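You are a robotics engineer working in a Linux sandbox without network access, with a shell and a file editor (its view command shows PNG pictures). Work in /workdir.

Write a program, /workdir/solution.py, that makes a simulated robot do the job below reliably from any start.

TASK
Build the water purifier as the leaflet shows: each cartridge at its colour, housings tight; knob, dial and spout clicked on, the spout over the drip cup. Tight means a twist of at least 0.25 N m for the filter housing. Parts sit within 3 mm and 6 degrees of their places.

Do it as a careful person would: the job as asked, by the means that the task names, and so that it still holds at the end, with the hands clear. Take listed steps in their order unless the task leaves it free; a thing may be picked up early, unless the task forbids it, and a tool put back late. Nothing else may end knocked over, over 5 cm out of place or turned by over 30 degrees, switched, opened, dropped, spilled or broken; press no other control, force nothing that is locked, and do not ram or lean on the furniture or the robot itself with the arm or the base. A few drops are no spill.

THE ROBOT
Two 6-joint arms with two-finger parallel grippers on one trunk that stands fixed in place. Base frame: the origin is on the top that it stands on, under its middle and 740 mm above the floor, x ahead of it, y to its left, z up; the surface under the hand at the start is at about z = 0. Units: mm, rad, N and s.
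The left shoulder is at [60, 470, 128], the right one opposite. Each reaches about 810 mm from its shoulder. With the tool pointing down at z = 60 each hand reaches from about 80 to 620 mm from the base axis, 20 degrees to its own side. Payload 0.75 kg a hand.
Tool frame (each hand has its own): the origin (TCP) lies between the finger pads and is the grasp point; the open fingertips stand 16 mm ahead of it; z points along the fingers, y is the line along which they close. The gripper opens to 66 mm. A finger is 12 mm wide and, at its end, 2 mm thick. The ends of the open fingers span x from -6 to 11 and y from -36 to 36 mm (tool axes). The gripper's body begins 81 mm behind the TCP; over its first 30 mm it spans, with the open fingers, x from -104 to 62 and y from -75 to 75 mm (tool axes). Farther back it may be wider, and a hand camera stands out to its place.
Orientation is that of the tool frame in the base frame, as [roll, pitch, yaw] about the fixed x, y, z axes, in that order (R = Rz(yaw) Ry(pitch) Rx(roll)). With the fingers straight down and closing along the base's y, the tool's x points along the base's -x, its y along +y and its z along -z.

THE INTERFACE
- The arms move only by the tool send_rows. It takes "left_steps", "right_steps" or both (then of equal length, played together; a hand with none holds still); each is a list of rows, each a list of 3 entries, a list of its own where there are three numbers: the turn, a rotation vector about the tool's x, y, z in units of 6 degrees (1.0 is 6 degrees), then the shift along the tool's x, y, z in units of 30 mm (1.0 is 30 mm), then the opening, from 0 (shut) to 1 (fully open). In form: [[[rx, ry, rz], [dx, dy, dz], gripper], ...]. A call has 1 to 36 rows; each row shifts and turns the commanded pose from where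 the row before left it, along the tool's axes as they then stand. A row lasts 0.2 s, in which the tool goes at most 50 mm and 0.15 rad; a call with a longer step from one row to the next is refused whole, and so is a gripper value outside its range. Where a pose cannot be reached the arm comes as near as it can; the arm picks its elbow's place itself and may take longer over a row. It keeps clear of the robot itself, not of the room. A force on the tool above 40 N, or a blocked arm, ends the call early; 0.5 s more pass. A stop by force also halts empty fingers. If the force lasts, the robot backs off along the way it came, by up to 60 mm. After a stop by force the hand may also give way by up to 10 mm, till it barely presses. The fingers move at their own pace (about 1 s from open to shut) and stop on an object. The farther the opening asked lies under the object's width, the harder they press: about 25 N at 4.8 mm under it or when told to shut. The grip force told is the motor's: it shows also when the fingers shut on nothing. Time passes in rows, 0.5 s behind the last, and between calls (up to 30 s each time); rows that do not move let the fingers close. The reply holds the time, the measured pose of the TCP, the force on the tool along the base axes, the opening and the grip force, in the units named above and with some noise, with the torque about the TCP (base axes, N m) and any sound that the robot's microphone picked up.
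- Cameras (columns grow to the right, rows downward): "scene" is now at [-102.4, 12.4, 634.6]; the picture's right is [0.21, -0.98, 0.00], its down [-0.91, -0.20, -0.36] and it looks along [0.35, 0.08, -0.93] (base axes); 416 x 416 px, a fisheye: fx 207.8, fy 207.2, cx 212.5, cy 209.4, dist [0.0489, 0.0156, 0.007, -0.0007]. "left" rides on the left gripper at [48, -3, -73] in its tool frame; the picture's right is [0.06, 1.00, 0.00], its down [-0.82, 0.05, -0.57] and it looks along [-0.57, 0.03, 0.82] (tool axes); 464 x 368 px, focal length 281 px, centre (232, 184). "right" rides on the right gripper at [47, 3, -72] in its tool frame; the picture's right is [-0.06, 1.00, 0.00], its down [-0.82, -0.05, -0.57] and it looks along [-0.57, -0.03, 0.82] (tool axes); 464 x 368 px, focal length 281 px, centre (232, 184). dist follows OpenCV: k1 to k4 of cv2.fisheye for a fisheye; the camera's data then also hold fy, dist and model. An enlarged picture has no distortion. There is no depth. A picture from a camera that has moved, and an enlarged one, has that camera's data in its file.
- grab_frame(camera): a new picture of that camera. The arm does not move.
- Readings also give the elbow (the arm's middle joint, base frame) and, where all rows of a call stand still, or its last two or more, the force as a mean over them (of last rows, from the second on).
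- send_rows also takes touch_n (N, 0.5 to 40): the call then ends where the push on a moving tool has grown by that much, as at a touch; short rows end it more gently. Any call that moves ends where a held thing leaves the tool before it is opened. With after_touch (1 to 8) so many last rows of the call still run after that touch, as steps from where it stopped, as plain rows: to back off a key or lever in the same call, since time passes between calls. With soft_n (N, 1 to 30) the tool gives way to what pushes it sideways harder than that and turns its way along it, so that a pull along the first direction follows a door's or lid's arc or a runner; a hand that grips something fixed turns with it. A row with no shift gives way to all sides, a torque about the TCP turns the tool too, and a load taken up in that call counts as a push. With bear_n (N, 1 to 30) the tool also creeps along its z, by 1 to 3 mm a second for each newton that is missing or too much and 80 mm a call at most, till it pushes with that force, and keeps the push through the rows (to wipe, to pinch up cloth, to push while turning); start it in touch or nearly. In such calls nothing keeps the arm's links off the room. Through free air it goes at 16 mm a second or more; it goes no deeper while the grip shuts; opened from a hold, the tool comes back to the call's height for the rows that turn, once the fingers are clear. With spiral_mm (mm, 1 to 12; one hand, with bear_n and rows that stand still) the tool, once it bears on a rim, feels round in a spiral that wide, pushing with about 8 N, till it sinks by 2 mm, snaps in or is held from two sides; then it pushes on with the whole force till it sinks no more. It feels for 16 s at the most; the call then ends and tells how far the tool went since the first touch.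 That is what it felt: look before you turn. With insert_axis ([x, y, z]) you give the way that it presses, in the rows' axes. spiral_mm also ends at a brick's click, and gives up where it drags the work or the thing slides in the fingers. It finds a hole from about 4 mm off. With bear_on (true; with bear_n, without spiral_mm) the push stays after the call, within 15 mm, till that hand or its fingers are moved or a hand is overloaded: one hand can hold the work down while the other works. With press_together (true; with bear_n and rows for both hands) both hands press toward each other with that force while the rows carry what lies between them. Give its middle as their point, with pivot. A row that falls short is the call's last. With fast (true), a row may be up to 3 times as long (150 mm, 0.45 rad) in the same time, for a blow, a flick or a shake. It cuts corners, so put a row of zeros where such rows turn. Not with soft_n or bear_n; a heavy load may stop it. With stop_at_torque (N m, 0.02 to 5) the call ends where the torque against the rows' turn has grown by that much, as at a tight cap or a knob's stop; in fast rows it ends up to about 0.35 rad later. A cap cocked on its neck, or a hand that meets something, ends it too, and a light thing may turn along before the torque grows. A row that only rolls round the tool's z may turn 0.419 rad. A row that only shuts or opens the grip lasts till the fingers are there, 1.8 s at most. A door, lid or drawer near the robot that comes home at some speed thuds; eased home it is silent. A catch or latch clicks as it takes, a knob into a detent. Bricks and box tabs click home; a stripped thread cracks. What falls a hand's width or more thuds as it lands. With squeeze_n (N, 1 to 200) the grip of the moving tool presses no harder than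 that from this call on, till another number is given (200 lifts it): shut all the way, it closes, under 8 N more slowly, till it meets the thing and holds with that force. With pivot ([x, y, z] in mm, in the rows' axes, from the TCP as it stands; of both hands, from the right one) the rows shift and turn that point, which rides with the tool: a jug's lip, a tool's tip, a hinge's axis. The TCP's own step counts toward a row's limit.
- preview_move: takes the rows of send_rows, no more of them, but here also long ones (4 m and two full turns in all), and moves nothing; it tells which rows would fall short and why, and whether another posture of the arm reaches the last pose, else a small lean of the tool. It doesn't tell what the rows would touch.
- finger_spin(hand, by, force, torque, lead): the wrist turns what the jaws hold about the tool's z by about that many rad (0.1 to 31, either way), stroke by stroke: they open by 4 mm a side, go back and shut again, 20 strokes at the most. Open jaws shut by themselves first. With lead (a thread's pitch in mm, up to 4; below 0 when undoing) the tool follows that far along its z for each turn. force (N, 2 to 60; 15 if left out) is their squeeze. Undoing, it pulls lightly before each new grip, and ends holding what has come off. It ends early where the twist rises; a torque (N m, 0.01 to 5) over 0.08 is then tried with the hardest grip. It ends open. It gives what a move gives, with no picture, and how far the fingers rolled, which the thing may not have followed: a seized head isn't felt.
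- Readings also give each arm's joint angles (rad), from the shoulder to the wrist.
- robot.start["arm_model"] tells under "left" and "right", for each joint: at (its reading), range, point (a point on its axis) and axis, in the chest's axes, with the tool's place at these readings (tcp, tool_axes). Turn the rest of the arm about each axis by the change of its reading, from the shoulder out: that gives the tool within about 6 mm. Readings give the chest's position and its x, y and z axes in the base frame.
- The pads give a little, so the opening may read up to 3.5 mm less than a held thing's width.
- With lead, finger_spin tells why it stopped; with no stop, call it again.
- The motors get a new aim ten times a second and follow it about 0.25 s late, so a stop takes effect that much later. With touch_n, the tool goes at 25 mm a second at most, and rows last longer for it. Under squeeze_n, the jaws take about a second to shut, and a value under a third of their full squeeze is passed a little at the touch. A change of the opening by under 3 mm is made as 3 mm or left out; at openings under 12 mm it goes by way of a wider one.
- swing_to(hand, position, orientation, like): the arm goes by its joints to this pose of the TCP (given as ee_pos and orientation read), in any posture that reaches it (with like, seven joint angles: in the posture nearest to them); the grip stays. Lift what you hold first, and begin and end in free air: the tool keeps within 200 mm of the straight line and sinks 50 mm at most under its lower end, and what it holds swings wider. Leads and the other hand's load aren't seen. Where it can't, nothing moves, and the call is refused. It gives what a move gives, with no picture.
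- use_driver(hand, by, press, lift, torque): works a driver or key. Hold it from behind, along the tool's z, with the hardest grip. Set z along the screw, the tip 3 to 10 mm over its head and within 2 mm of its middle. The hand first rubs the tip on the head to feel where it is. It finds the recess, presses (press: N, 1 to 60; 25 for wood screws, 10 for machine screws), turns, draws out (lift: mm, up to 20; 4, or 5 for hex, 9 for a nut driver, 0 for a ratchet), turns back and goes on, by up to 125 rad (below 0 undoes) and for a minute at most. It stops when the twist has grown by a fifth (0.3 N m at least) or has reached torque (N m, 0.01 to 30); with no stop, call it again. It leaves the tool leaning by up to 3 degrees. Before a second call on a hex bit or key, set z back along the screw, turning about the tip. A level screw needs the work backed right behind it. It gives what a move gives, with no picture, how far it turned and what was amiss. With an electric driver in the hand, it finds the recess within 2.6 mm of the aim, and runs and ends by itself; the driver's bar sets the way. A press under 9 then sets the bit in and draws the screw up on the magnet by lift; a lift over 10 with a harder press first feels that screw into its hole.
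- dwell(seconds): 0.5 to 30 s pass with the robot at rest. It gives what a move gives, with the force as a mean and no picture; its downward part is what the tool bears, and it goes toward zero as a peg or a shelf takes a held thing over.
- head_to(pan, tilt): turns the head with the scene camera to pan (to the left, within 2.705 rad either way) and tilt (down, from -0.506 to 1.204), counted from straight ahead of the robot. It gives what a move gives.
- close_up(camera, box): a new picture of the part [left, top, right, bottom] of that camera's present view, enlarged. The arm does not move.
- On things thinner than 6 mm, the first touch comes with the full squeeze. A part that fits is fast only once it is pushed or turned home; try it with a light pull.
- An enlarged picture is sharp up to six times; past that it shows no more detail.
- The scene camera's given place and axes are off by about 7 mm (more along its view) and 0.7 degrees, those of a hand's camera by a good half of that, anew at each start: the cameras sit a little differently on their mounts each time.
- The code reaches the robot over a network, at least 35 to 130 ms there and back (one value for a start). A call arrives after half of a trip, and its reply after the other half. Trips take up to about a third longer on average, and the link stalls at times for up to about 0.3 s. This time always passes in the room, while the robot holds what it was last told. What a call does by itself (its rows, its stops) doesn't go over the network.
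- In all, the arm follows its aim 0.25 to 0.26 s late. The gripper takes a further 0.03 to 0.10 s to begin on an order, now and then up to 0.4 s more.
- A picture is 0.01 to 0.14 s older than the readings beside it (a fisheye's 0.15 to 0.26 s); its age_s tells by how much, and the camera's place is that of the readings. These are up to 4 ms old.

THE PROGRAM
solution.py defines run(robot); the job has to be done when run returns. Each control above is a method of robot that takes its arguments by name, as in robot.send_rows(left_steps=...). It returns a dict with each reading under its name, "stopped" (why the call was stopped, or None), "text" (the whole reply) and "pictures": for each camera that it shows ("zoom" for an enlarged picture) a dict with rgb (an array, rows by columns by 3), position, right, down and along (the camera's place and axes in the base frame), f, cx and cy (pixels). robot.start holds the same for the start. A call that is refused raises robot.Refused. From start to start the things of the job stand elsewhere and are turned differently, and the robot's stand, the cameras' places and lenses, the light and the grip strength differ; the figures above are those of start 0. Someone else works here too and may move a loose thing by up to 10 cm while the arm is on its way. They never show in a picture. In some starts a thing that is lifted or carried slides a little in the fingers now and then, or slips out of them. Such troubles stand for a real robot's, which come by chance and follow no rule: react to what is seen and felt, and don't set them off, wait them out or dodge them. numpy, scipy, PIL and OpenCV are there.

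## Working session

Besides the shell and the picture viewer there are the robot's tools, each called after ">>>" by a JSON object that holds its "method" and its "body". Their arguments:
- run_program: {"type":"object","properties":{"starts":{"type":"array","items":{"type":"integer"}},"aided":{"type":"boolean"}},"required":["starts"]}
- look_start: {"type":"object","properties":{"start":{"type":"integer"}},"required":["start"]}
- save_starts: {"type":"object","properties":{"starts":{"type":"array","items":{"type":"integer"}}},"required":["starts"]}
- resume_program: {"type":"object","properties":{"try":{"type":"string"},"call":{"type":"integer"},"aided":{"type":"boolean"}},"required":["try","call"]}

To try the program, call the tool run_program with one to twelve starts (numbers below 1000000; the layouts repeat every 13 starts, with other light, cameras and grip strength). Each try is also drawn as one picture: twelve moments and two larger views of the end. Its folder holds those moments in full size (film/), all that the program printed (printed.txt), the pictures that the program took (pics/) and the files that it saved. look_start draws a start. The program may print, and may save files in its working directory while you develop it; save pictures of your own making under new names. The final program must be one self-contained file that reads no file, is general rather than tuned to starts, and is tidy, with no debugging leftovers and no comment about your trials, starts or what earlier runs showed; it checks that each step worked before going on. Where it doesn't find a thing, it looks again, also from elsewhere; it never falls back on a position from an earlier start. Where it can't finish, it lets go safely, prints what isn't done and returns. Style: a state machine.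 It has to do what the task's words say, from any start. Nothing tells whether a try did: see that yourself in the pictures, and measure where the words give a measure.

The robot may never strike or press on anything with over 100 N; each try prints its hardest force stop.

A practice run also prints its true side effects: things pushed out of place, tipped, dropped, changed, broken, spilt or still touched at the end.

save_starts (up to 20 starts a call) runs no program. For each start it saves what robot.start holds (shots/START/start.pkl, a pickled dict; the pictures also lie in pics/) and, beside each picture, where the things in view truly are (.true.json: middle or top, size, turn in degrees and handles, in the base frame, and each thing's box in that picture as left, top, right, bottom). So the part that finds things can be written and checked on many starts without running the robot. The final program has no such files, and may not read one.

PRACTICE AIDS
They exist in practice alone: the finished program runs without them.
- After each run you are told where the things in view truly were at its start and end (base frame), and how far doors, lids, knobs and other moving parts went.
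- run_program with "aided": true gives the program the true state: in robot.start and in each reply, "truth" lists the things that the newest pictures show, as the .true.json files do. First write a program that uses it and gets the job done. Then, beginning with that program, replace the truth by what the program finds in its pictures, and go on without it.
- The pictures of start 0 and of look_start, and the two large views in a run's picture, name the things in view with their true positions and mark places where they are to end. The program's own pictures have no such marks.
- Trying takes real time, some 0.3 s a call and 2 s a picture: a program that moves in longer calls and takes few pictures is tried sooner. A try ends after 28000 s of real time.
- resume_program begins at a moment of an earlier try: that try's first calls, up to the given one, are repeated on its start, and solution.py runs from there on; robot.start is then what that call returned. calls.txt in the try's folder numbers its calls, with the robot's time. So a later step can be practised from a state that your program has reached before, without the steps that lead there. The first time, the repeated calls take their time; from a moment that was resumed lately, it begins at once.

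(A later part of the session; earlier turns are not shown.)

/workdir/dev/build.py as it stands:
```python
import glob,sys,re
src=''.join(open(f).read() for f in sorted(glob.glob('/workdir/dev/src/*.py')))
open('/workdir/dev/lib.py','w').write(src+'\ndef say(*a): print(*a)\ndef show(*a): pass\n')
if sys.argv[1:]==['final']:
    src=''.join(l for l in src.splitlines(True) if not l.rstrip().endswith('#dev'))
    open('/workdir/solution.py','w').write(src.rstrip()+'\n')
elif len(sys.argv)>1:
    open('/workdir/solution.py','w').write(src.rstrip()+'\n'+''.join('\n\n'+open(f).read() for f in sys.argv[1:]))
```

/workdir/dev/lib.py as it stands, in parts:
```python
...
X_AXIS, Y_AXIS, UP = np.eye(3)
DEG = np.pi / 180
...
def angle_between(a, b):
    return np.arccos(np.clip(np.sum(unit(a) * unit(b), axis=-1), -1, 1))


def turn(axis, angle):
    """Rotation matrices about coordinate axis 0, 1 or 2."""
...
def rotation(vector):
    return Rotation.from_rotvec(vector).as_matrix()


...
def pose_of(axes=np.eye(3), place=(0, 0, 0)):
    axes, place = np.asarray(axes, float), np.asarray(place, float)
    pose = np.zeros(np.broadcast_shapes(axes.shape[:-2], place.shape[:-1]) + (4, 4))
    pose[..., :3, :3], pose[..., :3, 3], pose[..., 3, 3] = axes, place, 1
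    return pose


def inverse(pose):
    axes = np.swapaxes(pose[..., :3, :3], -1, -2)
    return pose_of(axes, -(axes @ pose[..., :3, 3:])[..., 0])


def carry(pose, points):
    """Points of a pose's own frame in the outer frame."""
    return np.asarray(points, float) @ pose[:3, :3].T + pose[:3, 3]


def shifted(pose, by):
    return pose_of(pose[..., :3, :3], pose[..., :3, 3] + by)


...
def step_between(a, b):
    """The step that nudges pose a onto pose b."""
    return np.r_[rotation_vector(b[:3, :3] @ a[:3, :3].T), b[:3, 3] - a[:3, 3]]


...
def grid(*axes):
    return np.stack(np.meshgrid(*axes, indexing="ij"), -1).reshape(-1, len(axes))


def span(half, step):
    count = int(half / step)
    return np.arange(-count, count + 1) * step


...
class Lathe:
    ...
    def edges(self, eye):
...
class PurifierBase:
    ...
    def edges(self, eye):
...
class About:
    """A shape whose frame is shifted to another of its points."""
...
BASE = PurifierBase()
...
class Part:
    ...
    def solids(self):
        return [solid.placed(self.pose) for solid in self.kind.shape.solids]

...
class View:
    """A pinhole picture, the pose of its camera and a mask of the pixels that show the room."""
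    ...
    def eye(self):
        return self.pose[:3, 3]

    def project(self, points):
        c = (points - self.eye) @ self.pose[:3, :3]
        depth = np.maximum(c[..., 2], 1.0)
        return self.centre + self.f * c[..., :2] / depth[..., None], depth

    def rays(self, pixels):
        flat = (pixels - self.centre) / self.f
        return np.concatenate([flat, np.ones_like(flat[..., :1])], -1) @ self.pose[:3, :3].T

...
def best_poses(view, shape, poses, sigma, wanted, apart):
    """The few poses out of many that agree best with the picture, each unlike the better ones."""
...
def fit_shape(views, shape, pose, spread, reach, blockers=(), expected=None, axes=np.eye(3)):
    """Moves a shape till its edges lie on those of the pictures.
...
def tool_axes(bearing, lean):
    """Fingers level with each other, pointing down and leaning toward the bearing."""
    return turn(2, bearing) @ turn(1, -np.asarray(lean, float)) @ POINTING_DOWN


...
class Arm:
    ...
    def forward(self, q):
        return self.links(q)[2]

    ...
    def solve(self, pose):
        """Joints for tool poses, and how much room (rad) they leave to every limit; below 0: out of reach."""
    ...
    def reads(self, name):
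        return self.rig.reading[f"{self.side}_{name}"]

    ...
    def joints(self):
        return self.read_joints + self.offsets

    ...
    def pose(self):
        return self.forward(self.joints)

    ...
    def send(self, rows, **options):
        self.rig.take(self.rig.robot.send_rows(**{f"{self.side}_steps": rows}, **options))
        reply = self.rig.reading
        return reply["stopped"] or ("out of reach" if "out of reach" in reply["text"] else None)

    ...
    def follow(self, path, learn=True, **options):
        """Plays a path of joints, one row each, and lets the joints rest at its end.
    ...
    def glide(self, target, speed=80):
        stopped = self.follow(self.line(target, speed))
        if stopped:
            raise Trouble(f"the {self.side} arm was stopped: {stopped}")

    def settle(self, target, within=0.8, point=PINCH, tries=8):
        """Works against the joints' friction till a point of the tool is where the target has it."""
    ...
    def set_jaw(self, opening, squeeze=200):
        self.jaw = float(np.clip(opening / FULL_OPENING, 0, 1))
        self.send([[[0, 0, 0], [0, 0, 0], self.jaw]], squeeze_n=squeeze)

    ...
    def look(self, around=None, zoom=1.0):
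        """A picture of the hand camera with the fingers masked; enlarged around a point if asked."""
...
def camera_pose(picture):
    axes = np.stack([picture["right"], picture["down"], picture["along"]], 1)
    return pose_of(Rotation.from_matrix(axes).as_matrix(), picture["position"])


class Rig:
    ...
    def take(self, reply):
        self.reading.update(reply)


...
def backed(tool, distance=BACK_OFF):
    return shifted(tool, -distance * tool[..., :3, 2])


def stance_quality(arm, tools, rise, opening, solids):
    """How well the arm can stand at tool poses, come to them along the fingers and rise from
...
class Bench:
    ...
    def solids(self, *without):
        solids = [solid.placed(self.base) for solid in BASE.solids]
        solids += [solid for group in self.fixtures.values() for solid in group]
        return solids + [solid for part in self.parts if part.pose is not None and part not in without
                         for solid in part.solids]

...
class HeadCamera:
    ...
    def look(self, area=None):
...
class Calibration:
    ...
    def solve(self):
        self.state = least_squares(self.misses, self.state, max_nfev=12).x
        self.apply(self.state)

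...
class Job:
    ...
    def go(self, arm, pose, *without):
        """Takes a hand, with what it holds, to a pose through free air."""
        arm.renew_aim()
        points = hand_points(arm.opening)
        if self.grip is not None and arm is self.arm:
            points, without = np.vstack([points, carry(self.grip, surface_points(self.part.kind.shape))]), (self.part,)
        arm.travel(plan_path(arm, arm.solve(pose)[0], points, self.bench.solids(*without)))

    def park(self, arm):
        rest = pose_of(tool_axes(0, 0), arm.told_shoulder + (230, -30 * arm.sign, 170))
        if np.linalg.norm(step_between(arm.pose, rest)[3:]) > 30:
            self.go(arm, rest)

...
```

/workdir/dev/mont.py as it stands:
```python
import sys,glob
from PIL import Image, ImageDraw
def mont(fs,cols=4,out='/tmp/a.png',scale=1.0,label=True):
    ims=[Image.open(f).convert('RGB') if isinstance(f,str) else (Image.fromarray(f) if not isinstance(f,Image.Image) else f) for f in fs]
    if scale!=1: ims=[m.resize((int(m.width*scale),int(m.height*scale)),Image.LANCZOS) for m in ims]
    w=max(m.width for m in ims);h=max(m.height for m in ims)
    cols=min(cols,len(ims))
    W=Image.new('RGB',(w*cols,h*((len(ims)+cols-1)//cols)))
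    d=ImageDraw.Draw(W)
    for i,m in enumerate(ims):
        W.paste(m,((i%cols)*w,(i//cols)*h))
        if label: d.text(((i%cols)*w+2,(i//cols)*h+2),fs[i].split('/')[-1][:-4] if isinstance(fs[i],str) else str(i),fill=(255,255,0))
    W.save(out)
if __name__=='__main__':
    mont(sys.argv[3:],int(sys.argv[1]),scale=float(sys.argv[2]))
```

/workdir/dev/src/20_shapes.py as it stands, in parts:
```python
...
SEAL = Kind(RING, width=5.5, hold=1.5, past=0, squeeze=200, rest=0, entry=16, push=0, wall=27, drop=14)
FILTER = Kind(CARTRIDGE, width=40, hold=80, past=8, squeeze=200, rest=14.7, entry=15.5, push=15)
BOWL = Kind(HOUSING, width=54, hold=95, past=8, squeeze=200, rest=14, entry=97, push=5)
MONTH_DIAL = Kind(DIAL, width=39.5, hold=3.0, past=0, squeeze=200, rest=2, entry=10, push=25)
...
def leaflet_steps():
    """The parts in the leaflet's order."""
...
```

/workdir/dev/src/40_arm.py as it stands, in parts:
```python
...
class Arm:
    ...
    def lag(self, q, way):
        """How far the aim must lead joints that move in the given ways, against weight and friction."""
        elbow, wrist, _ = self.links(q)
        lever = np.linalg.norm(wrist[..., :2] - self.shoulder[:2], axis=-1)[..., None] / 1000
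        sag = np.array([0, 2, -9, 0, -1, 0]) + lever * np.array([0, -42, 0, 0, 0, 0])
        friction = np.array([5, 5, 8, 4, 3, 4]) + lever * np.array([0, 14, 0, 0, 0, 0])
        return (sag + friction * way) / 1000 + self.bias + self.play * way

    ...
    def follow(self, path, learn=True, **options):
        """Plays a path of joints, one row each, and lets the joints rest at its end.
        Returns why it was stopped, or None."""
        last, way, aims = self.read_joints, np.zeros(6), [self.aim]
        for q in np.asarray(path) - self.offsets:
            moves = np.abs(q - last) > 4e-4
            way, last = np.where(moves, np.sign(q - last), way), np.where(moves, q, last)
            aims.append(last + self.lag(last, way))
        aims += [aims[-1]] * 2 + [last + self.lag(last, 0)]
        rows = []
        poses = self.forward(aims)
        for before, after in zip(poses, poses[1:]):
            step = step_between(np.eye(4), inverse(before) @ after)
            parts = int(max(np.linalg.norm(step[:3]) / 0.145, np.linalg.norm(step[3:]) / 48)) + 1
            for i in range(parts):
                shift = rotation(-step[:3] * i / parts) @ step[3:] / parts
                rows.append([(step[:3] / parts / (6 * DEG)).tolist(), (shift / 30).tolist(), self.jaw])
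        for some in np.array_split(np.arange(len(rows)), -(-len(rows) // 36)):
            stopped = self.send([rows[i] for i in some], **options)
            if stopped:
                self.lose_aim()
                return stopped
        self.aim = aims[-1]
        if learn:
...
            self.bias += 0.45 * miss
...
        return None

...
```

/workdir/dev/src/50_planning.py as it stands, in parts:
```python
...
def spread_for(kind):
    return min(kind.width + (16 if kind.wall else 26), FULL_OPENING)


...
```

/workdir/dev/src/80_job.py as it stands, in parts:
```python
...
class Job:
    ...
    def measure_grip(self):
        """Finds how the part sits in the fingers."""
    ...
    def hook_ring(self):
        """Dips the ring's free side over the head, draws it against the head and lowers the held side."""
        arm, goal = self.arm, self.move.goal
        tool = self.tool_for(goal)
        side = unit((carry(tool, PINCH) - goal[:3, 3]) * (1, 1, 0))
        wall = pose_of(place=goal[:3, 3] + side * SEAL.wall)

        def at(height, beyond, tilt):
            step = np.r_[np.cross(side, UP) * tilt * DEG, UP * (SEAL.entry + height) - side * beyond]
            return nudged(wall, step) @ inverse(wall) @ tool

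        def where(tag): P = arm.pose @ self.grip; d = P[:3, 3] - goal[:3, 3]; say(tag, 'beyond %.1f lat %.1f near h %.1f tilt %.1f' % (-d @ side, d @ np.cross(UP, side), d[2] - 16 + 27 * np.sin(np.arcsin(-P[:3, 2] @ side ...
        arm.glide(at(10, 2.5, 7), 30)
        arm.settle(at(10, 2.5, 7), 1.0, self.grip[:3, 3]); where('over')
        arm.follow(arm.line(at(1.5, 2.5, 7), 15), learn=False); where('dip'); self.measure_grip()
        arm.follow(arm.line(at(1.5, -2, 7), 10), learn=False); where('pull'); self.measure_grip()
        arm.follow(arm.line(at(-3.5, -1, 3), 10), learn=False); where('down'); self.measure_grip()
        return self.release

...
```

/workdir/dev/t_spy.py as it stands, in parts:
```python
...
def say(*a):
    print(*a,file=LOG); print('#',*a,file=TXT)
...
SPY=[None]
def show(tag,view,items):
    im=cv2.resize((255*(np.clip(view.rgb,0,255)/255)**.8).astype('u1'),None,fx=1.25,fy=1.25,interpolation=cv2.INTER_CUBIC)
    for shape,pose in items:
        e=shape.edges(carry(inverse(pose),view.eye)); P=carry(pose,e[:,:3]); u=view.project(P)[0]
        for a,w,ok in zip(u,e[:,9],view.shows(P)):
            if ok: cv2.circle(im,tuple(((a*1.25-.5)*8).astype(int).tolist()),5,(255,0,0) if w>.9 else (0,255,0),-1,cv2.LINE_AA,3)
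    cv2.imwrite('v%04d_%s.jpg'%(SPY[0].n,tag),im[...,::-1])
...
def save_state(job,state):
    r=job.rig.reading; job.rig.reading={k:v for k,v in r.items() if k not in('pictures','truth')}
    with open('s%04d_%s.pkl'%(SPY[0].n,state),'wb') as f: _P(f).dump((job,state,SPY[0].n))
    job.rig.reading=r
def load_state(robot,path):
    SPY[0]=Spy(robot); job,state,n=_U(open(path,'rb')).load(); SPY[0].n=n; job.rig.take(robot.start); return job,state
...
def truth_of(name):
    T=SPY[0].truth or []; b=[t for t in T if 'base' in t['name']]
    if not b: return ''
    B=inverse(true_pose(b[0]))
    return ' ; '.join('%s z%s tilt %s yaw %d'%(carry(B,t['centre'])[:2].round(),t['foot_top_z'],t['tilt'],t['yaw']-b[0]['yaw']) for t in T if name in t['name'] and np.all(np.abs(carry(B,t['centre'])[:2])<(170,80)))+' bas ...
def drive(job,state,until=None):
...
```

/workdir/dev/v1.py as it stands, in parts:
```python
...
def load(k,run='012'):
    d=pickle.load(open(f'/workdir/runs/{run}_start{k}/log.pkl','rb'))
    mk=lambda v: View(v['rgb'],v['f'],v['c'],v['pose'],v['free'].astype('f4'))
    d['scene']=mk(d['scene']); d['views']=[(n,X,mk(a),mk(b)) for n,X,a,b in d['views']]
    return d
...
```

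View /tmp/a.png

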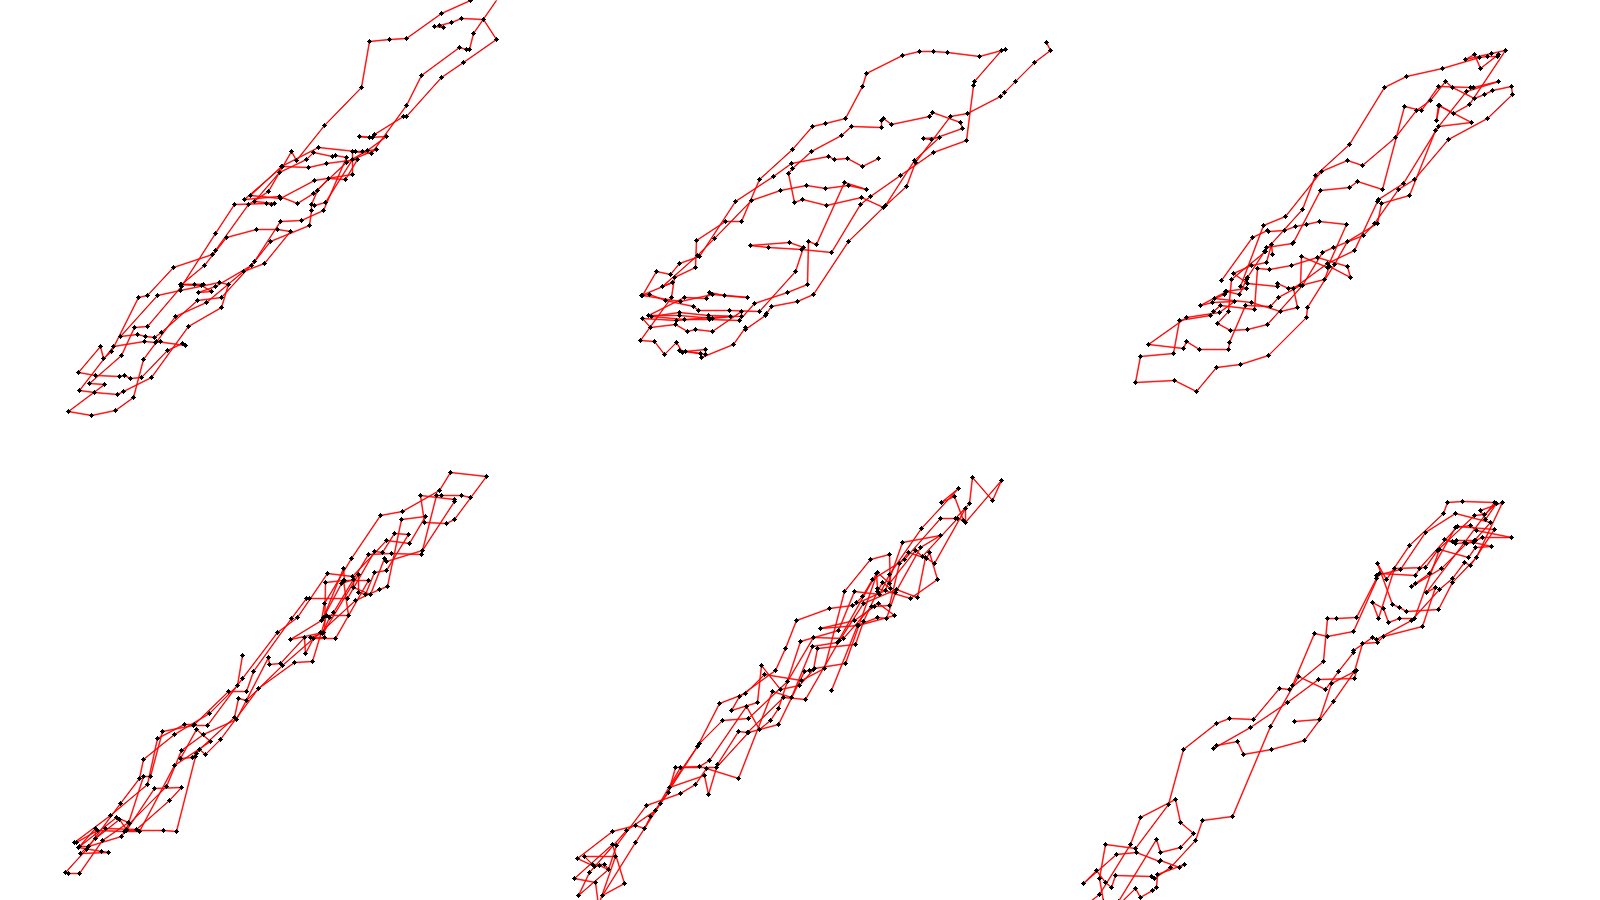

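```bash
cd /workdir/dev; cat > a2.py <<'E'
from lib import *
import pickle,glob,json
np.set_printoptions(precision=2,suppress=True,linewidth=200)
fs=sorted(glob.glob('/workdir/runs/017_start14/pics/*_right.json'))[-60:]
O=pickle.load(open('/workdir/runs/017_start14/out.pkl','rb'))
B0=pose_of(turn(2,87.2*DEG),(247,-7.6,0)); res=[]; B=None
for f in fs:
    d=json.load(open(f)); im=cv2.imread(f[:-4]+'png')[...,::-1]; cam=camera_pose(d)
    v=View(im,d['f'],(d['cx'],d['cy']),cam); v.free[130:300,150:310]=0; v.free[:200,185:270]=0; v.free[130:,:130]=0; v.free[130:,340:]=0
    if B is None:
        turns=grid(span(.12,.015),span(.12,.015),span(.1,.035))@cam[:3,:3].T; ab=pose_of(place=v.eye-60*cam[:3,2])
        B=max([fit_shape([v],BASE,p,[.1]*3+[20]*3,7) for p in best_poses(v,BASE,ab@pose_of(rotation(turns))@inverse(ab)@B0,2.0,3,6)],key=lambda f:f.found*f.visible).pose
        X=np.array([-115,35,40.]); S=About(BASE,X); B=B@pose_of(place=X)
    fit=fit_shape([v],S,B,[.01]*3+[3]*3,3); res.append(np.r_[step_between(B,fit.pose)*[1e3,1e3,1e3,1,1,1],fit.found,inverse(cam)[:3]@fit.pose[:,3]])
res=np.array(res); print(res[:12]); print('sd world',res.std(0)); print('sd of steps',np.diff(res,axis=0).std(0))
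E
python3 a2.py
```

```text
[[  2.25  -1.94   0.25   0.04  -0.03  -0.31   0.41  -5.82 -79.78 189.73]
 [ 10.75   6.91 -21.     0.68   2.02   0.44   0.44  -1.42 -80.27 189.69]
 [ 16.19   6.72 -15.46   0.56   1.26   0.65   0.44  -3.24 -81.44 188.16]
 [ 14.08   6.56 -20.34   0.73   2.17  -0.05   0.43  -2.9  -81.3  189.53]
 [ 13.21   1.88   7.23   0.31  -0.62   0.04   0.4   -8.23 -82.18 187.36]
 [ -0.8    0.49  -8.8    0.29   0.71  -0.87   0.41  -6.75 -83.52 189.4 ]
 [  3.92   1.25  -4.01   0.34   0.95  -1.07   0.39  -7.91 -85.34 190.85]
 [  0.08   0.87  -2.53   0.31   0.56  -0.78   0.41  -7.64 -83.68 190.19]
 [  1.39  -1.69   4.79  -0.15  -0.05  -0.84   0.39  -9.32 -85.43 191.05]
 [  0.85   6.31  18.39   0.85  -0.97  -2.44   0.37 -12.23 -84.62 191.78]
 [ 10.76   8.66 -23.     0.73   1.7   -1.24   0.53 -11.11 -80.21 191.81]
 [ 13.69   6.28 -21.     0.9    1.27  -1.24   0.51 -11.34 -79.01 192.36]]
sd world [10.26  6.64 20.74  0.81  1.53  2.45  0.12 16.83 14.38  4.16]
sd of steps [ 8.07  6.89 19.    0.75  1.51  1.49  0.06  2.28  2.91  1.98]
```

```bash
cd /workdir/dev; cat >> a2.py <<'E'
im=v.rgb.astype('u1').copy(); im[v.free==0]//=2
e=S.edges(carry(inverse(fit.pose),v.eye))
for u in v.project(carry(fit.pose,e[:,:3]))[0]: cv2.circle(im,tuple(u.astype(int).tolist()),1,(255,0,0),-1)
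cv2.imwrite('/tmp/a.png',np.hstack([cv2.imread(fs[0][:-4]+'png'),im[...,::-1]]))
E
python3 a2.py >/dev/null
```

```text
(no output)
```

View /tmp/a.png

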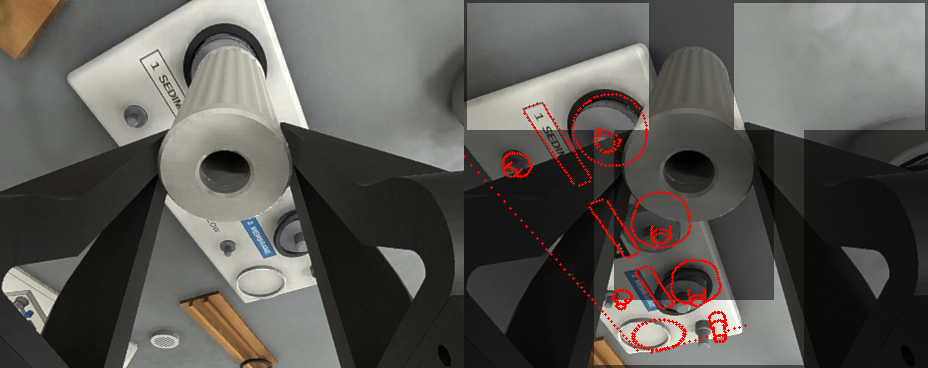

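```bash
cd /workdir/dev; cat > a2.py <<'E'
from lib import *
import pickle,glob,json
np.set_printoptions(precision=2,suppress=True,linewidth=200)
fs=sorted(glob.glob('/workdir/runs/017_start14/pics/*_right.json'))[-60:]
V=[]
for f in fs:
    d=json.load(open(f)); im=cv2.imread(f[:-4]+'png',0); V.append((im,View(np.dstack([im]*3),d['f'],(d['cx'],d['cy']),camera_pose(d))))
out=[]
for (a,va),(b,vb) in zip(V,V[1:]):
    m=np.zeros_like(a); m[30:125,60:180]=1
    p=cv2.goodFeaturesToTrack(a,25,.1,4,mask=m); q,ok,_=cv2.calcOpticalFlowPyrLK(a,b,p,None,winSize=(15,15))
    def W(v,u): r=v.rays(u[:,0]+.5); return v.eye+r*((26-v.eye[2])/r[:,2:])
    e=np.median(W(vb,q)-W(va,p),0); moved=np.median(W(va,q)-W(va,p),0); out.append(np.r_[e[:2],moved[:2]])
out=np.array(out); print(out[:14]); print(out.std(0))
E
python3 a2.py
```

```text
[[ 0.35  0.35 -4.52  0.07]
 [-0.06 -0.15  0.73 -2.  ]
 [-0.1   0.35 -0.17  0.59]
 [-0.05 -0.4   4.08 -2.4 ]
 [-0.29 -0.12 -2.12 -0.83]
 [-0.04  0.52 -0.12 -1.24]
 [ 0.12 -0.23  0.85  1.31]
 [-0.41  0.01  0.39 -1.34]
 [-0.07 -0.1   2.4   0.6 ]
 [ 0.11 -0.44  1.51  0.17]
 [ 0.23 -0.2   1.02  1.31]
 [-0.06 -0.02  0.31  0.7 ]
 [ 0.09  0.12  0.21 -0.04]
 [-0.25  0.16  0.01  0.06]]
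[0.27 0.23 2.34 2.38]
```

```bash
cd /workdir/dev
python3 - <<'E'
p='src/40_arm.py'; s=open(p).read()
s=s.replace("friction = np.array([5, 5, 8, 4, 3, 4]) + lever * np.array([0, 14, 0, 0, 0, 0])","friction = np.array([4, 4, 6, 2, 1.5, 2.5]) + lever * np.array([0, 14, 0, 0, 0, 0])")
s=s.replace("moves = np.abs(q - last) > 4e-4","moves = np.abs(q - last) > 7e-4")
s=s.replace('''            miss = np.clip(last - self.read_joints, -0.01, 0.01) * np.abs(way)
            self.bias += 0.45 * miss
            self.play = np.clip(self.play + 0.35 * miss * way, -0.006, 0.008)''','''            miss = np.clip(last - self.read_joints, -0.008, 0.008) * np.abs(way)
            self.bias += 0.4 * miss
            self.play = np.clip(self.play + 0.2 * miss * way, -0.002, 0.005)''')
open(p,'w').write(s)
p='src/50_planning.py'; s=open(p).read()
s=s.replace("(16 if kind.wall else 26)","(10 if kind.wall else 26)")
open(p,'w').write(s)
p='src/20_shapes.py'; s=open(p).read()
s=s.replace("rest=14.7, entry=15.5","rest=16, entry=14")
s=s.replace("rest=14, entry=97, push=5","rest=5, entry=106, push=5, drop=10")
open(p,'w').write(s)
p='src/80_job.py'; s=open(p).read()
s=s.replace("; self.measure_grip()\n","\n")
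open(p,'w').write(s)
E
cat > e1.py <<'E'
def run(robot):
    job,state=load_state(robot,'/workdir/runs/018_start14/s0235_choose.pkl')
    for p,n in zip(job.bench.parts,leaflet_steps()): p.seat=n.seat
    for a in job.rig.arms: a.play[:]=0
    drive(job,state,lambda j,s: s=='choose' and j.part.kind is BOWL)
E
python3 build.py t_spy.py e1.py
```

```text
(no output)
```

>>> {"method": "resume_program", "body": {"try": "018_start14", "call": 235, "aided": true}}

```text
start 14: the program ran to its end; ended at 417 s after 22 calls; force stops 0; side effects: none; picture: runs/020_start14/film.png
truly, at the start (base frame, mm): purifier base middle [243.0, -9.0, 28.0], turned 87.0 degrees; sealing ring middle [394.0, 170.0, 17.0], turned -93.0 degrees; sediment cartridge middle [324.0, -387.0, 48.0], turned -77.0 degrees; sealing ring middle [399.0, 260.0, 17.0], turned -93.0 degrees; carbon cartridge middle [311.0, -448.0, 48.0], turned -93.0 degrees; sealing ring middle [405.0, 350.0, 17.0], turned -93.0 degrees; membrane cartridge middle [344.0, -317.0, 48.0], turned 93.0 degrees; spout collar middle [487.0, -50.0, 5.0], turned 112.0 degrees; drip cup middle [196.0, -439.0, 11.0], turned 104.0 degrees; drip grille middle [504.0, 209.0, 5.0], turned -167.0 degrees; filter housing middle [457.0, -195.0, 29.0], turned 67.0 degrees; filter housing middle [453.0, -311.0, 29.0], turned 4.0 degrees; filter housing middle [415.0, -480.0, 29.0], turned 157.0 degrees; swan-neck spout middle [291.0, -237.0, 73.0], turned -80.0 degrees; flow knob middle [476.0, -382.0, 10.0], turned 127.0 degrees; month dial middle [126.0, -290.0, 7.0], turned 80.0 degrees
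truly, at the end (base frame, mm): purifier base middle [243.0, -9.0, 28.0], turned 87.0 degrees; sealing ring middle [212.0, 46.0, 29.0], turned 76.0 degrees; sediment cartridge middle [203.0, -121.0, 90.0], turned -65.0 degrees; sealing ring middle [204.0, -122.0, 29.0], turned 24.0 degrees; carbon cartridge middle [208.0, -37.0, 90.0], turned -36.0 degrees; sealing ring middle [208.0, -38.0, 29.0], turned -63.0 degrees; membrane cartridge middle [212.0, 46.0, 90.0], turned -163.0 degrees; spout collar middle [487.0, -50.0, 5.0], turned 112.0 degrees; drip cup middle [196.0, -439.0, 11.0], turned 104.0 degrees; drip grille middle [504.0, 209.0, 5.0], turned -167.0 degrees; filter housing middle [205.0, -35.0, 98.0], turned -78.0 degrees; swan-neck spout middle [291.0, -237.0, 73.0], turned -80.0 degrees; flow knob middle [476.0, -382.0, 10.0], turned 127.0 degrees; month dial middle [126.0, -290.0, 7.0], turned 80.0 degrees; peg block middle [313.0, -234.0, 14.0], turned -80.0 degrees; ribbed board middle [399.0, 260.0, 7.0], turned -93.0 degrees
```

```bash
cd /workdir/runs/; cd $(ls -d * | tail -1); grep -v "^--" log.txt | cut -c1-200; cat printed.txt | tail; python3 /workdir/dev/mont.py 3 0.9 $(ls v*.jpg | head -24)
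```

```text
PLAN filter housing 2 right merit 1.11 seat leans 43.0 48.0
sight filter housing 2 found 0.78 vis 1.00 [ 0.3   0.72 -0.23 -5.   -0.75 -3.72]
grasp err 0.2 opening 53.6 force 31.8 shift [ 0.13 -0.25  0.37]
grip found 0.85 vis 0.92 [-0.07 -0.1  -0.04  0.27 -0.06 -0.08] opening 53.6
grip found 0.66 vis 0.90 [-0.32  3.04 -0.32  0.6   0.7   5.45] opening 53.3
base found 0.86 vis 0.29 [-0.22  0.13 -0.07 -0.08 -1.99 -0.9 ] sd [0.14 0.21 0.43]
aligned 0.3 [ -0.29  -0.02 109.87]
down stopped in row 29 (right hand): the force on the tool changed by as much as was asked; the commanded pose now lies on the row's line, as far along as the tool got [-0.98  3.83  9.92] [-1.2, -0.4,
sight filter housing 2 found 0.70 vis 0.66 [ 0.55 -0.16 -0.02 -4.1   4.77  0.69]
TRUTH [-28.  37.] z[41.0, 155.0] tilt 1 yaw -165 base [243.0, -9.0, 28.0] 87.0
```

View /tmp/a.png

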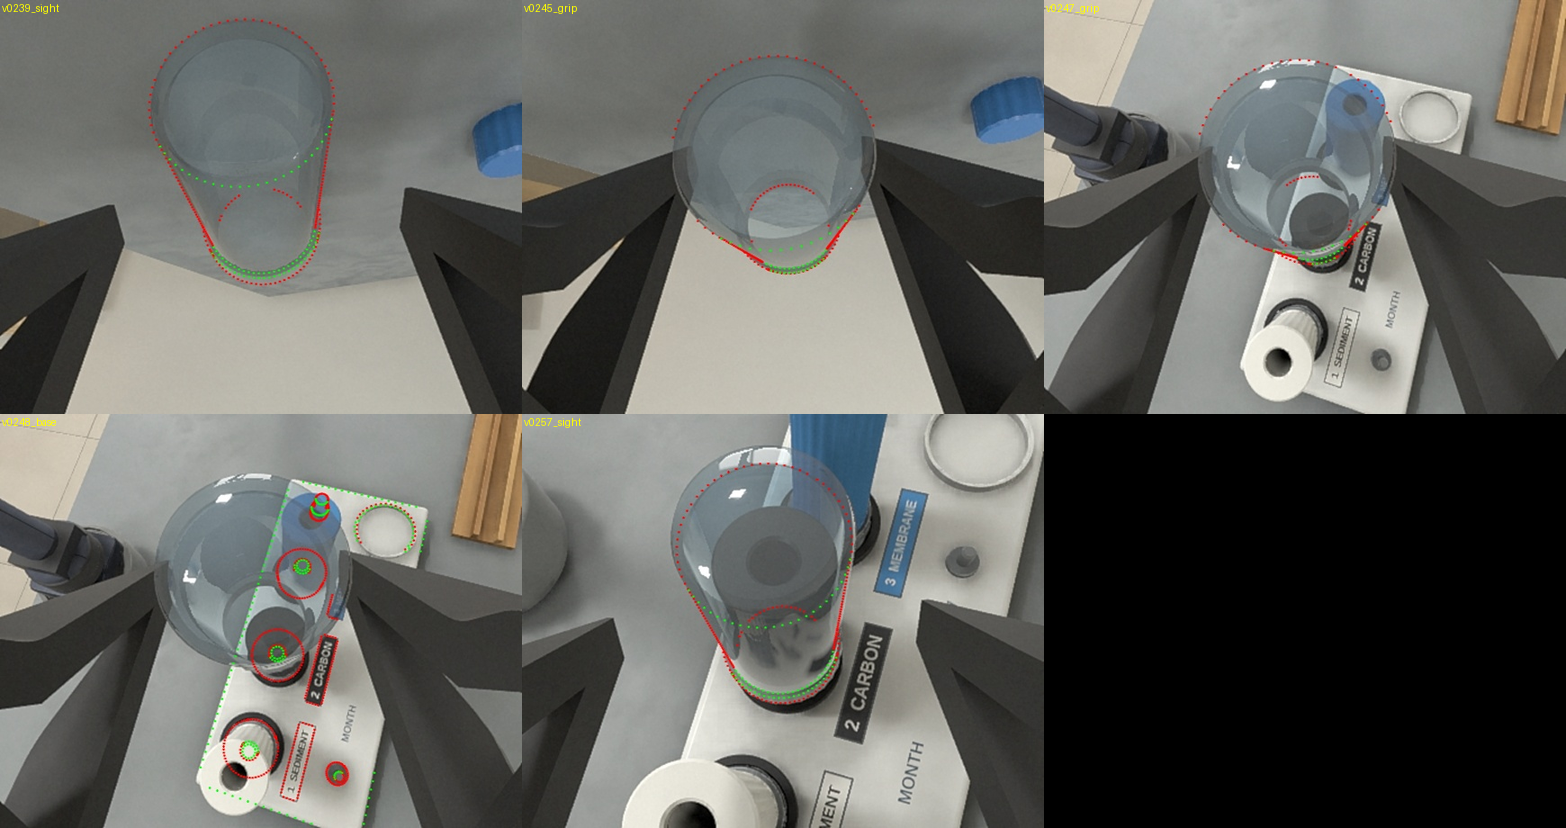

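```bash
cd /workdir/dev; cat > e1.py <<'E'
def run(robot):
    job,state=load_state(robot,'/workdir/runs/020_start14/s0257_choose.pkl'); robot=SPY[0]
    part=job.part; b=job.bench; seat=b.base@part.seat
    ways=[]
    for arm in job.rig.arms:
        tools=pose_of(tool_axes(np.arange(36)*10*DEG,0),seat[:3,3]+UP*(10+113-22))
        q=stance_quality(arm,tools,0,66,b.solids(part)); ways.append((q.max(),arm,tools[q.argmax()])); say(arm.side,q.max())
    _,arm,T=max(ways,key=lambda w:w[0]); job.move.arm=arm
    for a in job.rig.arms:
        if a is not arm: job.park(a)
    def where(tag): say(tag,round(job.rig.reading['t'],1),arm.pose[:3,3]-T[:3,3],angle_between(arm.pose[:3,2],-UP)/DEG,arm.joints[5],arm.opening,arm.reads('contact_force'),arm.reads('moment'),truth_of('housing'))
    def pic(tag): v=arm.look(); show(tag,v,[]); robot.grab_frame(camera='scene'); where(tag)
    arm.set_jaw(66); job.go(arm,backed(T,50)); arm.settle(backed(T,50),1.5); pic('over')
    arm.glide(T,40); arm.settle(T,1.5); arm.set_jaw(0); pic('shut')
    arm.send([[[0,0,0],[0,0,0],0]]*3,bear_n=10,spiral_mm=6); pic('spiral')
    save_state(job,'x')
    for i in range(4):
        job.rig.take(robot.finger_spin(hand=arm.side,by=6.28,force=25,torque=0.4,lead=3)); pic('spin')
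E
python3 build.py t_spy.py e1.py
```

```text
(no output)
```

>>> {"method": "resume_program", "body": {"try": "020_start14", "call": 257, "aided": true}}

```text
start 14: the program ran to its end; ended at 686 s after 24 calls; force stops 0; side effects: pur housing2 is still touched; picture: runs/021_start14/film.png
truly, at the start (base frame, mm): purifier base middle [243.0, -9.0, 28.0], turned 87.0 degrees; sealing ring middle [394.0, 170.0, 17.0], turned -93.0 degrees; sediment cartridge middle [324.0, -387.0, 48.0], turned -77.0 degrees; sealing ring middle [399.0, 260.0, 17.0], turned -93.0 degrees; carbon cartridge middle [311.0, -448.0, 48.0], turned -93.0 degrees; sealing ring middle [405.0, 350.0, 17.0], turned -93.0 degrees; membrane cartridge middle [344.0, -317.0, 48.0], turned 93.0 degrees; spout collar middle [487.0, -50.0, 5.0], turned 112.0 degrees; drip cup middle [196.0, -439.0, 11.0], turned 104.0 degrees; drip grille middle [504.0, 209.0, 5.0], turned -167.0 degrees; filter housing middle [457.0, -195.0, 29.0], turned 67.0 degrees; filter housing middle [453.0, -311.0, 29.0], turned 4.0 degrees; filter housing middle [415.0, -480.0, 29.0], turned 157.0 degrees; swan-neck spout middle [291.0, -237.0, 73.0], turned -80.0 degrees; flow knob middle [476.0, -382.0, 10.0], turned 127.0 degrees; month dial middle [126.0, -290.0, 7.0], turned 80.0 degrees
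truly, at the end (base frame, mm): purifier base middle [243.0, -9.0, 28.0], turned 87.0 degrees; sealing ring middle [212.0, 46.0, 29.0], turned 76.0 degrees; sediment cartridge middle [203.0, -121.0, 90.0], turned -65.0 degrees; sealing ring middle [204.0, -122.0, 29.0], turned 24.0 degrees; carbon cartridge middle [207.0, -38.0, 90.0], turned -38.0 degrees; sealing ring middle [208.0, -38.0, 29.0], turned -62.0 degrees; membrane cartridge middle [212.0, 46.0, 90.0], turned -163.0 degrees; drip cup middle [196.0, -439.0, 11.0], turned 104.0 degrees; drip grille middle [504.0, 209.0, 5.0], turned -167.0 degrees; filter housing middle [457.0, -195.0, 29.0], turned 67.0 degrees; filter housing middle [453.0, -311.0, 29.0], turned 4.0 degrees; filter housing middle [208.0, -38.0, 92.0], turned 153.0 degrees; swan-neck spout middle [291.0, -237.0, 73.0], turned -80.0 degrees; month dial middle [126.0, -290.0, 7.0], turned 80.0 degrees; peg block middle [313.0, -234.0, 14.0], turned -80.0 degrees; ribbed board middle [399.0, 260.0, 7.0], turned -93.0 degrees
```

```bash
cd /workdir/runs/; cd $(ls -d * | tail -1); grep -v "grab_frame" texts.txt | cut -c1-700 | tail -18; cat printed.txt | tail; python3 /workdir/dev/mont.py 4 0.6 $(ls v*.jpg | head -24)
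```

```text
# right 1.121590883515256
258 send_rows {'right_steps': 1, 'squeeze_n': 200} 413.2 right joints allow a turn about the tool's z of: [1.047, -5.061]
259 swing_to {'hand': 'right', 'position': [223.7, -90.11, 292.13], 'like': [0.84, -0.13, 0.0, 1.73, 0.79, 1.18, 2.02], 'orientation': [-3.01, -0.84, 1.73]} 414.0 
260 send_rows {'right_steps': 21} 418.9 right joints allow a turn about the tool's z of: [2.269, -3.665]
# over 418.9 [ 1.5   0.05 49.71] 0.1651135860063571 0.7076432444738584 65.5 [-0.3, -3.2, -1.5] [0.06, -0.12, -0.08] [-31.  33.] z[41.0, 154.0] tilt 0 yaw -161 base [243.0, -9.0, 28.0] 87.0
263 send_rows {'right_steps': 10} 421.7 right joints allow a turn about the tool's z of: [2.269, -3.665]
264 send_rows {'right_steps': 1, 'squeeze_n': 200} 423.2 right joints allow a turn about the tool's z of: [2.269, -3.665]
# shut 423.2 [1.3  0.71 0.25] 0.2641142371786165 0.7009260590060948 52.8 [1.6, 6.5, 3.4] [-0.26, -0.01, -0.03] [-31.  33.] z[41.0, 154.0] tilt 0 yaw -161 base [243.0, -9.0, 28.0] 87.0
267 send_rows {'right_steps': 3, 'bear_n': 10, 'spiral_mm': 6} 438.5 right joints allow a turn about the tool's z of: [2.269, -3.665]|the right tool went since the first touch: [-0.6, -0.6, -2.4]|stopped in row 3 (right hand): it sank and bears again, or is held from two sides; the commanded pose is now the measured one
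# spiral 438.5 [ 0.77 -0.08 -2.01] 3.375029849241855 0.7116010784661385 52.8 [-1.3, -2.4, 0.3] [-0.25, -0.02, 0.01] [-31.  33.] z[41.0, 154.0] tilt 0 yaw -159 base [243.0, -9.0, 28.0] 87.0
270 finger_spin {'hand': 'right', 'by': 6.28, 'force': 25, 'torque': 0.4, 'lead': 3} 500.9 fingers rolled: 5.096|strokes: 5
# spin 500.9 [ -1.93  -1.05 -21.97] 1.139895209729901 3.0516452948898523 65.8 [-2.2, -4.7, -1.6] [0.08, -0.09, 0.09] [-31.  33.] z[38.0, 151.0] tilt 0 yaw -90 base [243.0, -9.0, 28.0] 87.0
273 finger_spin {'hand': 'right', 'by': 6.28, 'force': 25, 'torque': 0.4, 'lead': 3} 560.0 fingers rolled: 0.942|strokes: 3
# spin 560.0 [ -1.39   1.74 -42.61] 0.9385303371755026 3.0520554735328913 66.0 [0.7, 2.4, 3.1] [-0.09, 0.02, 0.07] [-31.  33.] z[37.0, 150.0] tilt 0 yaw -141 base [243.0, -9.0, 28.0] 87.0
276 finger_spin {'hand': 'right', 'by': 6.28, 'force': 25, 'torque': 0.4, 'lead': 3} 629.6 fingers rolled: 2.845|strokes: 5
# spin 629.6 [ -0.67   0.67 -56.13] 2.4058083635425787 3.0529639697145936 66.0 [2.0, 4.0, 2.5] [-0.16, -0.02, 0.02] [-31.  33.] z[36.0, 149.0] tilt 0 yaw 61 base [243.0, -9.0, 28.0] 87.0
279 finger_spin {'hand': 'right', 'by': 6.28, 'force': 25, 'torque': 0.4, 'lead': 3} 685.9 fingers rolled: 0.052|strokes: 3|stopped: the arm has no room for the strokes
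# spin 685.9 [ -0.13   2.09 -55.99] 3.2196811880987544 3.0510473539541105 53.0 [1.3, 3.0, 4.8] [-0.16, -0.29, 0.13] [-31.  33.] z[36.0, 149.0] tilt 0 yaw 66 base [243.0, -9.0, 28.0] 87.0
```

View /tmp/a.png

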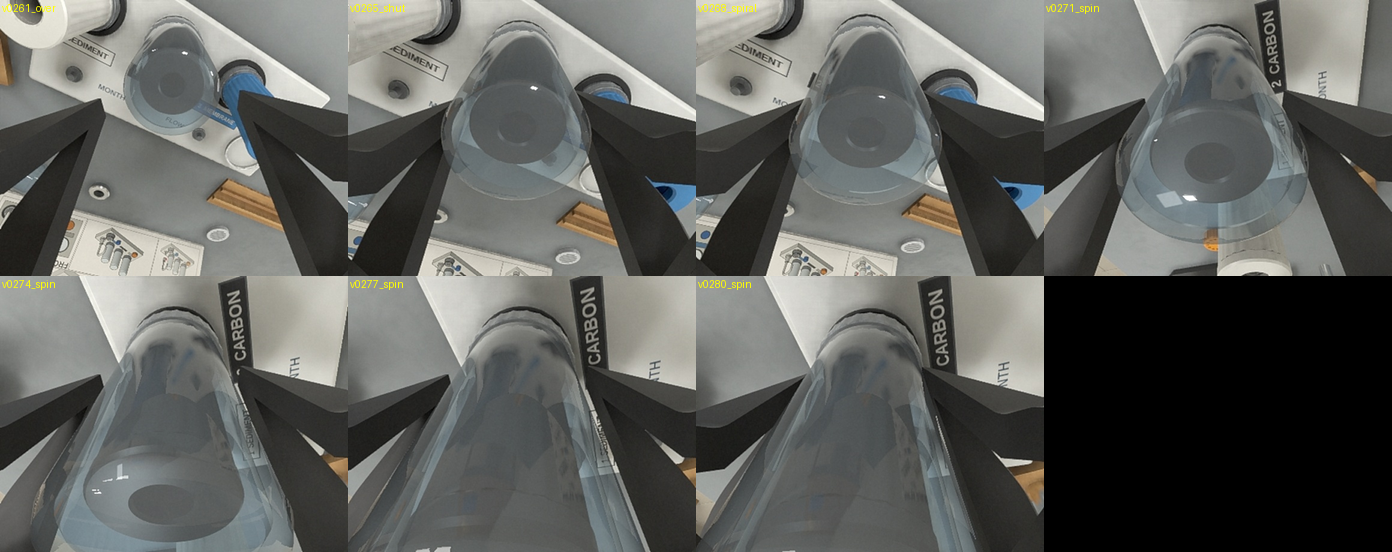

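```bash
cd /workdir/dev; python3 - <<'E'
s=open('e1.py').read()
s=s[:s.index("    arm.set_jaw(66); job.go")]+'''    q=arm.solve(T)[0]; q[5]=arm.offsets[5]-2.7*arm.sign; T=arm.forward(q)
    arm.set_jaw(66); job.go(arm,backed(T,50)); arm.settle(backed(T,50),1.5); pic('over')
    arm.glide(T,40); arm.settle(T,1.5)
    def roll(by,pace,down=0,**o):
        n=int(abs(by)/pace)+1; q=arm.joints; end=arm.solve(shifted(arm.pose,-UP*down))[0]; end[5]=q[5]+by*arm.sign
        return arm.follow(np.linspace(q,end,n+1)[1:],learn=False,**o)
    for i in range(5):
        arm.set_jaw(0); where('shut'); q0=arm.joints[5]
        st=roll(4.2,0.14,3,stop_at_torque=0.15); say(st,'rolled',arm.joints[5]-q0); pic('stroke')
        if st: break
        arm.set_jaw(66); roll(-4.2,.14); where('back')
    save_state(job,'x')
    for i in range(25):
        st=arm.send([[[0,0,0.02/(6*DEG)],[0,0,0],0]]*2+[[[0,0,0],[0,0,0],0]]*3); where('step')
        if abs(arm.reads('moment')[2])>0.9: break
    pic('end')
'''
open('e1.py','w').write(s)
E
python3 build.py t_spy.py e1.py
```

```text
(no output)
```

>>> {"method": "resume_program", "body": {"try": "020_start14", "call": 257, "aided": true}}

```text
start 14: the program ran to its end; ended at 504 s after 34 calls; force stops 0; side effects: pur housing2 is still touched; picture: runs/022_start14/film.png
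truly, at the start (base frame, mm): purifier base middle [243.0, -9.0, 28.0], turned 87.0 degrees; sealing ring middle [394.0, 170.0, 17.0], turned -93.0 degrees; sediment cartridge middle [324.0, -387.0, 48.0], turned -77.0 degrees; sealing ring middle [399.0, 260.0, 17.0], turned -93.0 degrees; carbon cartridge middle [311.0, -448.0, 48.0], turned -93.0 degrees; sealing ring middle [405.0, 350.0, 17.0], turned -93.0 degrees; membrane cartridge middle [344.0, -317.0, 48.0], turned 93.0 degrees; spout collar middle [487.0, -50.0, 5.0], turned 112.0 degrees; drip cup middle [196.0, -439.0, 11.0], turned 104.0 degrees; drip grille middle [504.0, 209.0, 5.0], turned -167.0 degrees; filter housing middle [457.0, -195.0, 29.0], turned 67.0 degrees; filter housing middle [453.0, -311.0, 29.0], turned 4.0 degrees; filter housing middle [415.0, -480.0, 29.0], turned 157.0 degrees; swan-neck spout middle [291.0, -237.0, 73.0], turned -80.0 degrees; flow knob middle [476.0, -382.0, 10.0], turned 127.0 degrees; month dial middle [126.0, -290.0, 7.0], turned 80.0 degrees
truly, at the end (base frame, mm): purifier base middle [243.0, -9.0, 28.0], turned 87.0 degrees; sealing ring middle [212.0, 46.0, 29.0], turned 76.0 degrees; sediment cartridge middle [203.0, -121.0, 90.0], turned -65.0 degrees; sealing ring middle [204.0, -122.0, 29.0], turned 24.0 degrees; carbon cartridge middle [207.0, -38.0, 90.0], turned -38.0 degrees; sealing ring middle [208.0, -38.0, 29.0], turned -63.0 degrees; membrane cartridge middle [212.0, 46.0, 90.0], turned -163.0 degrees; drip cup middle [196.0, -439.0, 11.0], turned 104.0 degrees; drip grille middle [504.0, 209.0, 5.0], turned -167.0 degrees; filter housing middle [208.0, -38.0, 87.0], turned 97.0 degrees; swan-neck spout middle [291.0, -237.0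, 73.0], turned -80.0 degrees; month dial middle [126.0, -290.0, 7.0], turned 80.0 degrees; peg block middle [313.0, -234.0, 14.0], turned -80.0 degrees; ribbed board middle [399.0, 260.0, 7.0], turned -93.0 degrees; leaflet middle [659.0, 0.0, 133.0], turned -90.0 degrees
```

```bash
cd /workdir/runs/; cd $(ls -d * | tail -1); cat log.txt | cut -c1-300; grep -i "sound\|click\|crack" texts.txt;  cat printed.txt | tail
```

```text
left 0.7503403295846969
right 1.121590883515256
over 424.7 [-0.1   1.42 48.87] 0.29170606413738115 -2.707083841104799 65.5 [-1.0, -0.8, -0.3] [0.07, -0.04, -0.03] [-31.  33.] z[41.0, 154.0] tilt 0 yaw -161 base [243.0, -9.0, 28.0] 87.0
shut 430.4 [-0.54  0.07 -0.13] 0.07690577978196744 -2.7095842658286347 53.0 [0.8, 0.9, 0.5] [-0.07, -0.07, -0.01] [-31.  33.] z[41.0, 154.0] tilt 0 yaw -161 base [243.0, -9.0, 28.0] 87.0
None rolled 4.193630235174387
stroke 439.0 [-0.26 -0.28 -3.1 ] 0.1375655030641095 1.4865145461112268 52.8 [1.6, 1.4, 0.2] [0.09, -0.05, 0.1] [-31.  33.] z[38.0, 151.0] tilt 0 yaw -42 base [243.0, -9.0, 28.0] 87.0
back 447.6 [ 0.21  0.46 -3.61] 0.2987264512510879 -2.7121244228177956 65.8 [1.9, 3.4, 0.1] [0.0, -0.07, -0.06] [-31.  33.] z[38.0, 151.0] tilt 0 yaw -42 base [243.0, -9.0, 28.0] 87.0
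shut 449.2 [-0.1   0.65 -3.63] 0.38270506531299575 -2.7124647943974103 53.6 [3.5, 7.5, 2.5] [-0.21, 0.03, 0.04] [-31.  33.] z[38.0, 151.0] tilt 0 yaw -42 base [243.0, -9.0, 28.0] 87.0
None rolled 4.193202526186015
stroke 460.2 [-0.85 -0.08 -6.25] 0.3946249984272586 1.4814008752717909 53.6 [-0.4, -1.1, -0.3] [-0.22, -0.04, 0.13] [-31.  33.] z[36.0, 149.0] tilt 0 yaw 78 base [243.0, -9.0, 28.0] 87.0
back 469.0 [-0.44  0.59 -6.54] 0.5339926875846077 -2.7156405205366223 65.5 [0.6, 4.1, 0.8] [-0.17, -0.03, -0.09] [-31.  33.] z[36.0, 149.0] tilt 0 yaw 78 base [243.0, -9.0, 28.0] 87.0
shut 470.5 [-0.33  0.08 -6.54] 0.5300832528711801 -2.7162966915549513 52.8 [1.9, 3.5, -0.2] [-0.06, 0.02, -0.02] [-31.  33.] z[36.0, 149.0] tilt 0 yaw 78 base [243.0, -9.0, 28.0] 87.0
None rolled 4.196593696908021
stroke 481.5 [-0.64 -0.17 -9.44] 0.7395485455875805 1.481746136113797 52.8 [0.9, 0.5, -0.8] [-0.39, 0.08, 0.11] [-31.  33.] z[33.0, 146.0] tilt 0 yaw -161 base [243.0, -9.0, 28.0] 87.0
back 490.1 [-0.8   0.72 -9.78] 0.8268107534637676 -2.7108962771456193 65.8 [0.2, 2.5, 0.3] [-0.05, 0.03, -0.1] [-31.  33.] z[33.0, 146.0] tilt 0 yaw -161 base [243.0, -9.0, 28.0] 87.0
shut 491.6 [-0.49  0.53 -9.76] 0.8010104775104393 -2.711478202134374 52.8 [1.2, 3.3, 0.0] [-0.27, -0.1, 0.01] [-31.  33.] z[33.0, 146.0] tilt 0 yaw -161 base [243.0, -9.0, 28.0] 87.0
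stopped in row 26 (right hand): the torque grew by the amount asked; the commanded pose is now the measured one rolled 3.2678052392255
stroke 500.5 [ -0.13  -0.52 -11.91] 0.8516838268751692 0.555826843653662 52.8 [-1.6, -1.4, 0.3] [-0.18, -0.03, -0.7] [-31.  33.] z[31.0, 144.0] tilt 0 yaw 10 base [243.0, -9.0, 28.0] 87.0
step 502.3 [ -0.79  -0.24 -12.01] 0.7963136392065898 0.5553406722097789 52.8 [0.8, 0.2, 0.1] [0.24, 0.17, 0.46] [-31.  33.] z[31.0, 144.0] tilt 0 yaw 10 base [243.0, -9.0, 28.0] 87.0
step 503.9 [ -1.18  -0.4  -11.95] 0.889341877763224 0.5774596194364624 52.8 [-0.6, -4.9, 0.1] [0.45, 0.18, 0.91] [-31.  33.] z[31.0, 144.0] tilt 0 yaw 10 base [243.0, -9.0, 28.0] 87.0
end 503.9 [ -0.79  -0.49 -11.91] 0.8899943522668157 0.5778978958646956 52.8 [-0.6, -4.9, 0.1] [0.45, 0.18, 0.91] [-31.  33.] z[31.0, 144.0] tilt 0 yaw 10 base [243.0, -9.0, 28.0] 87.0
```

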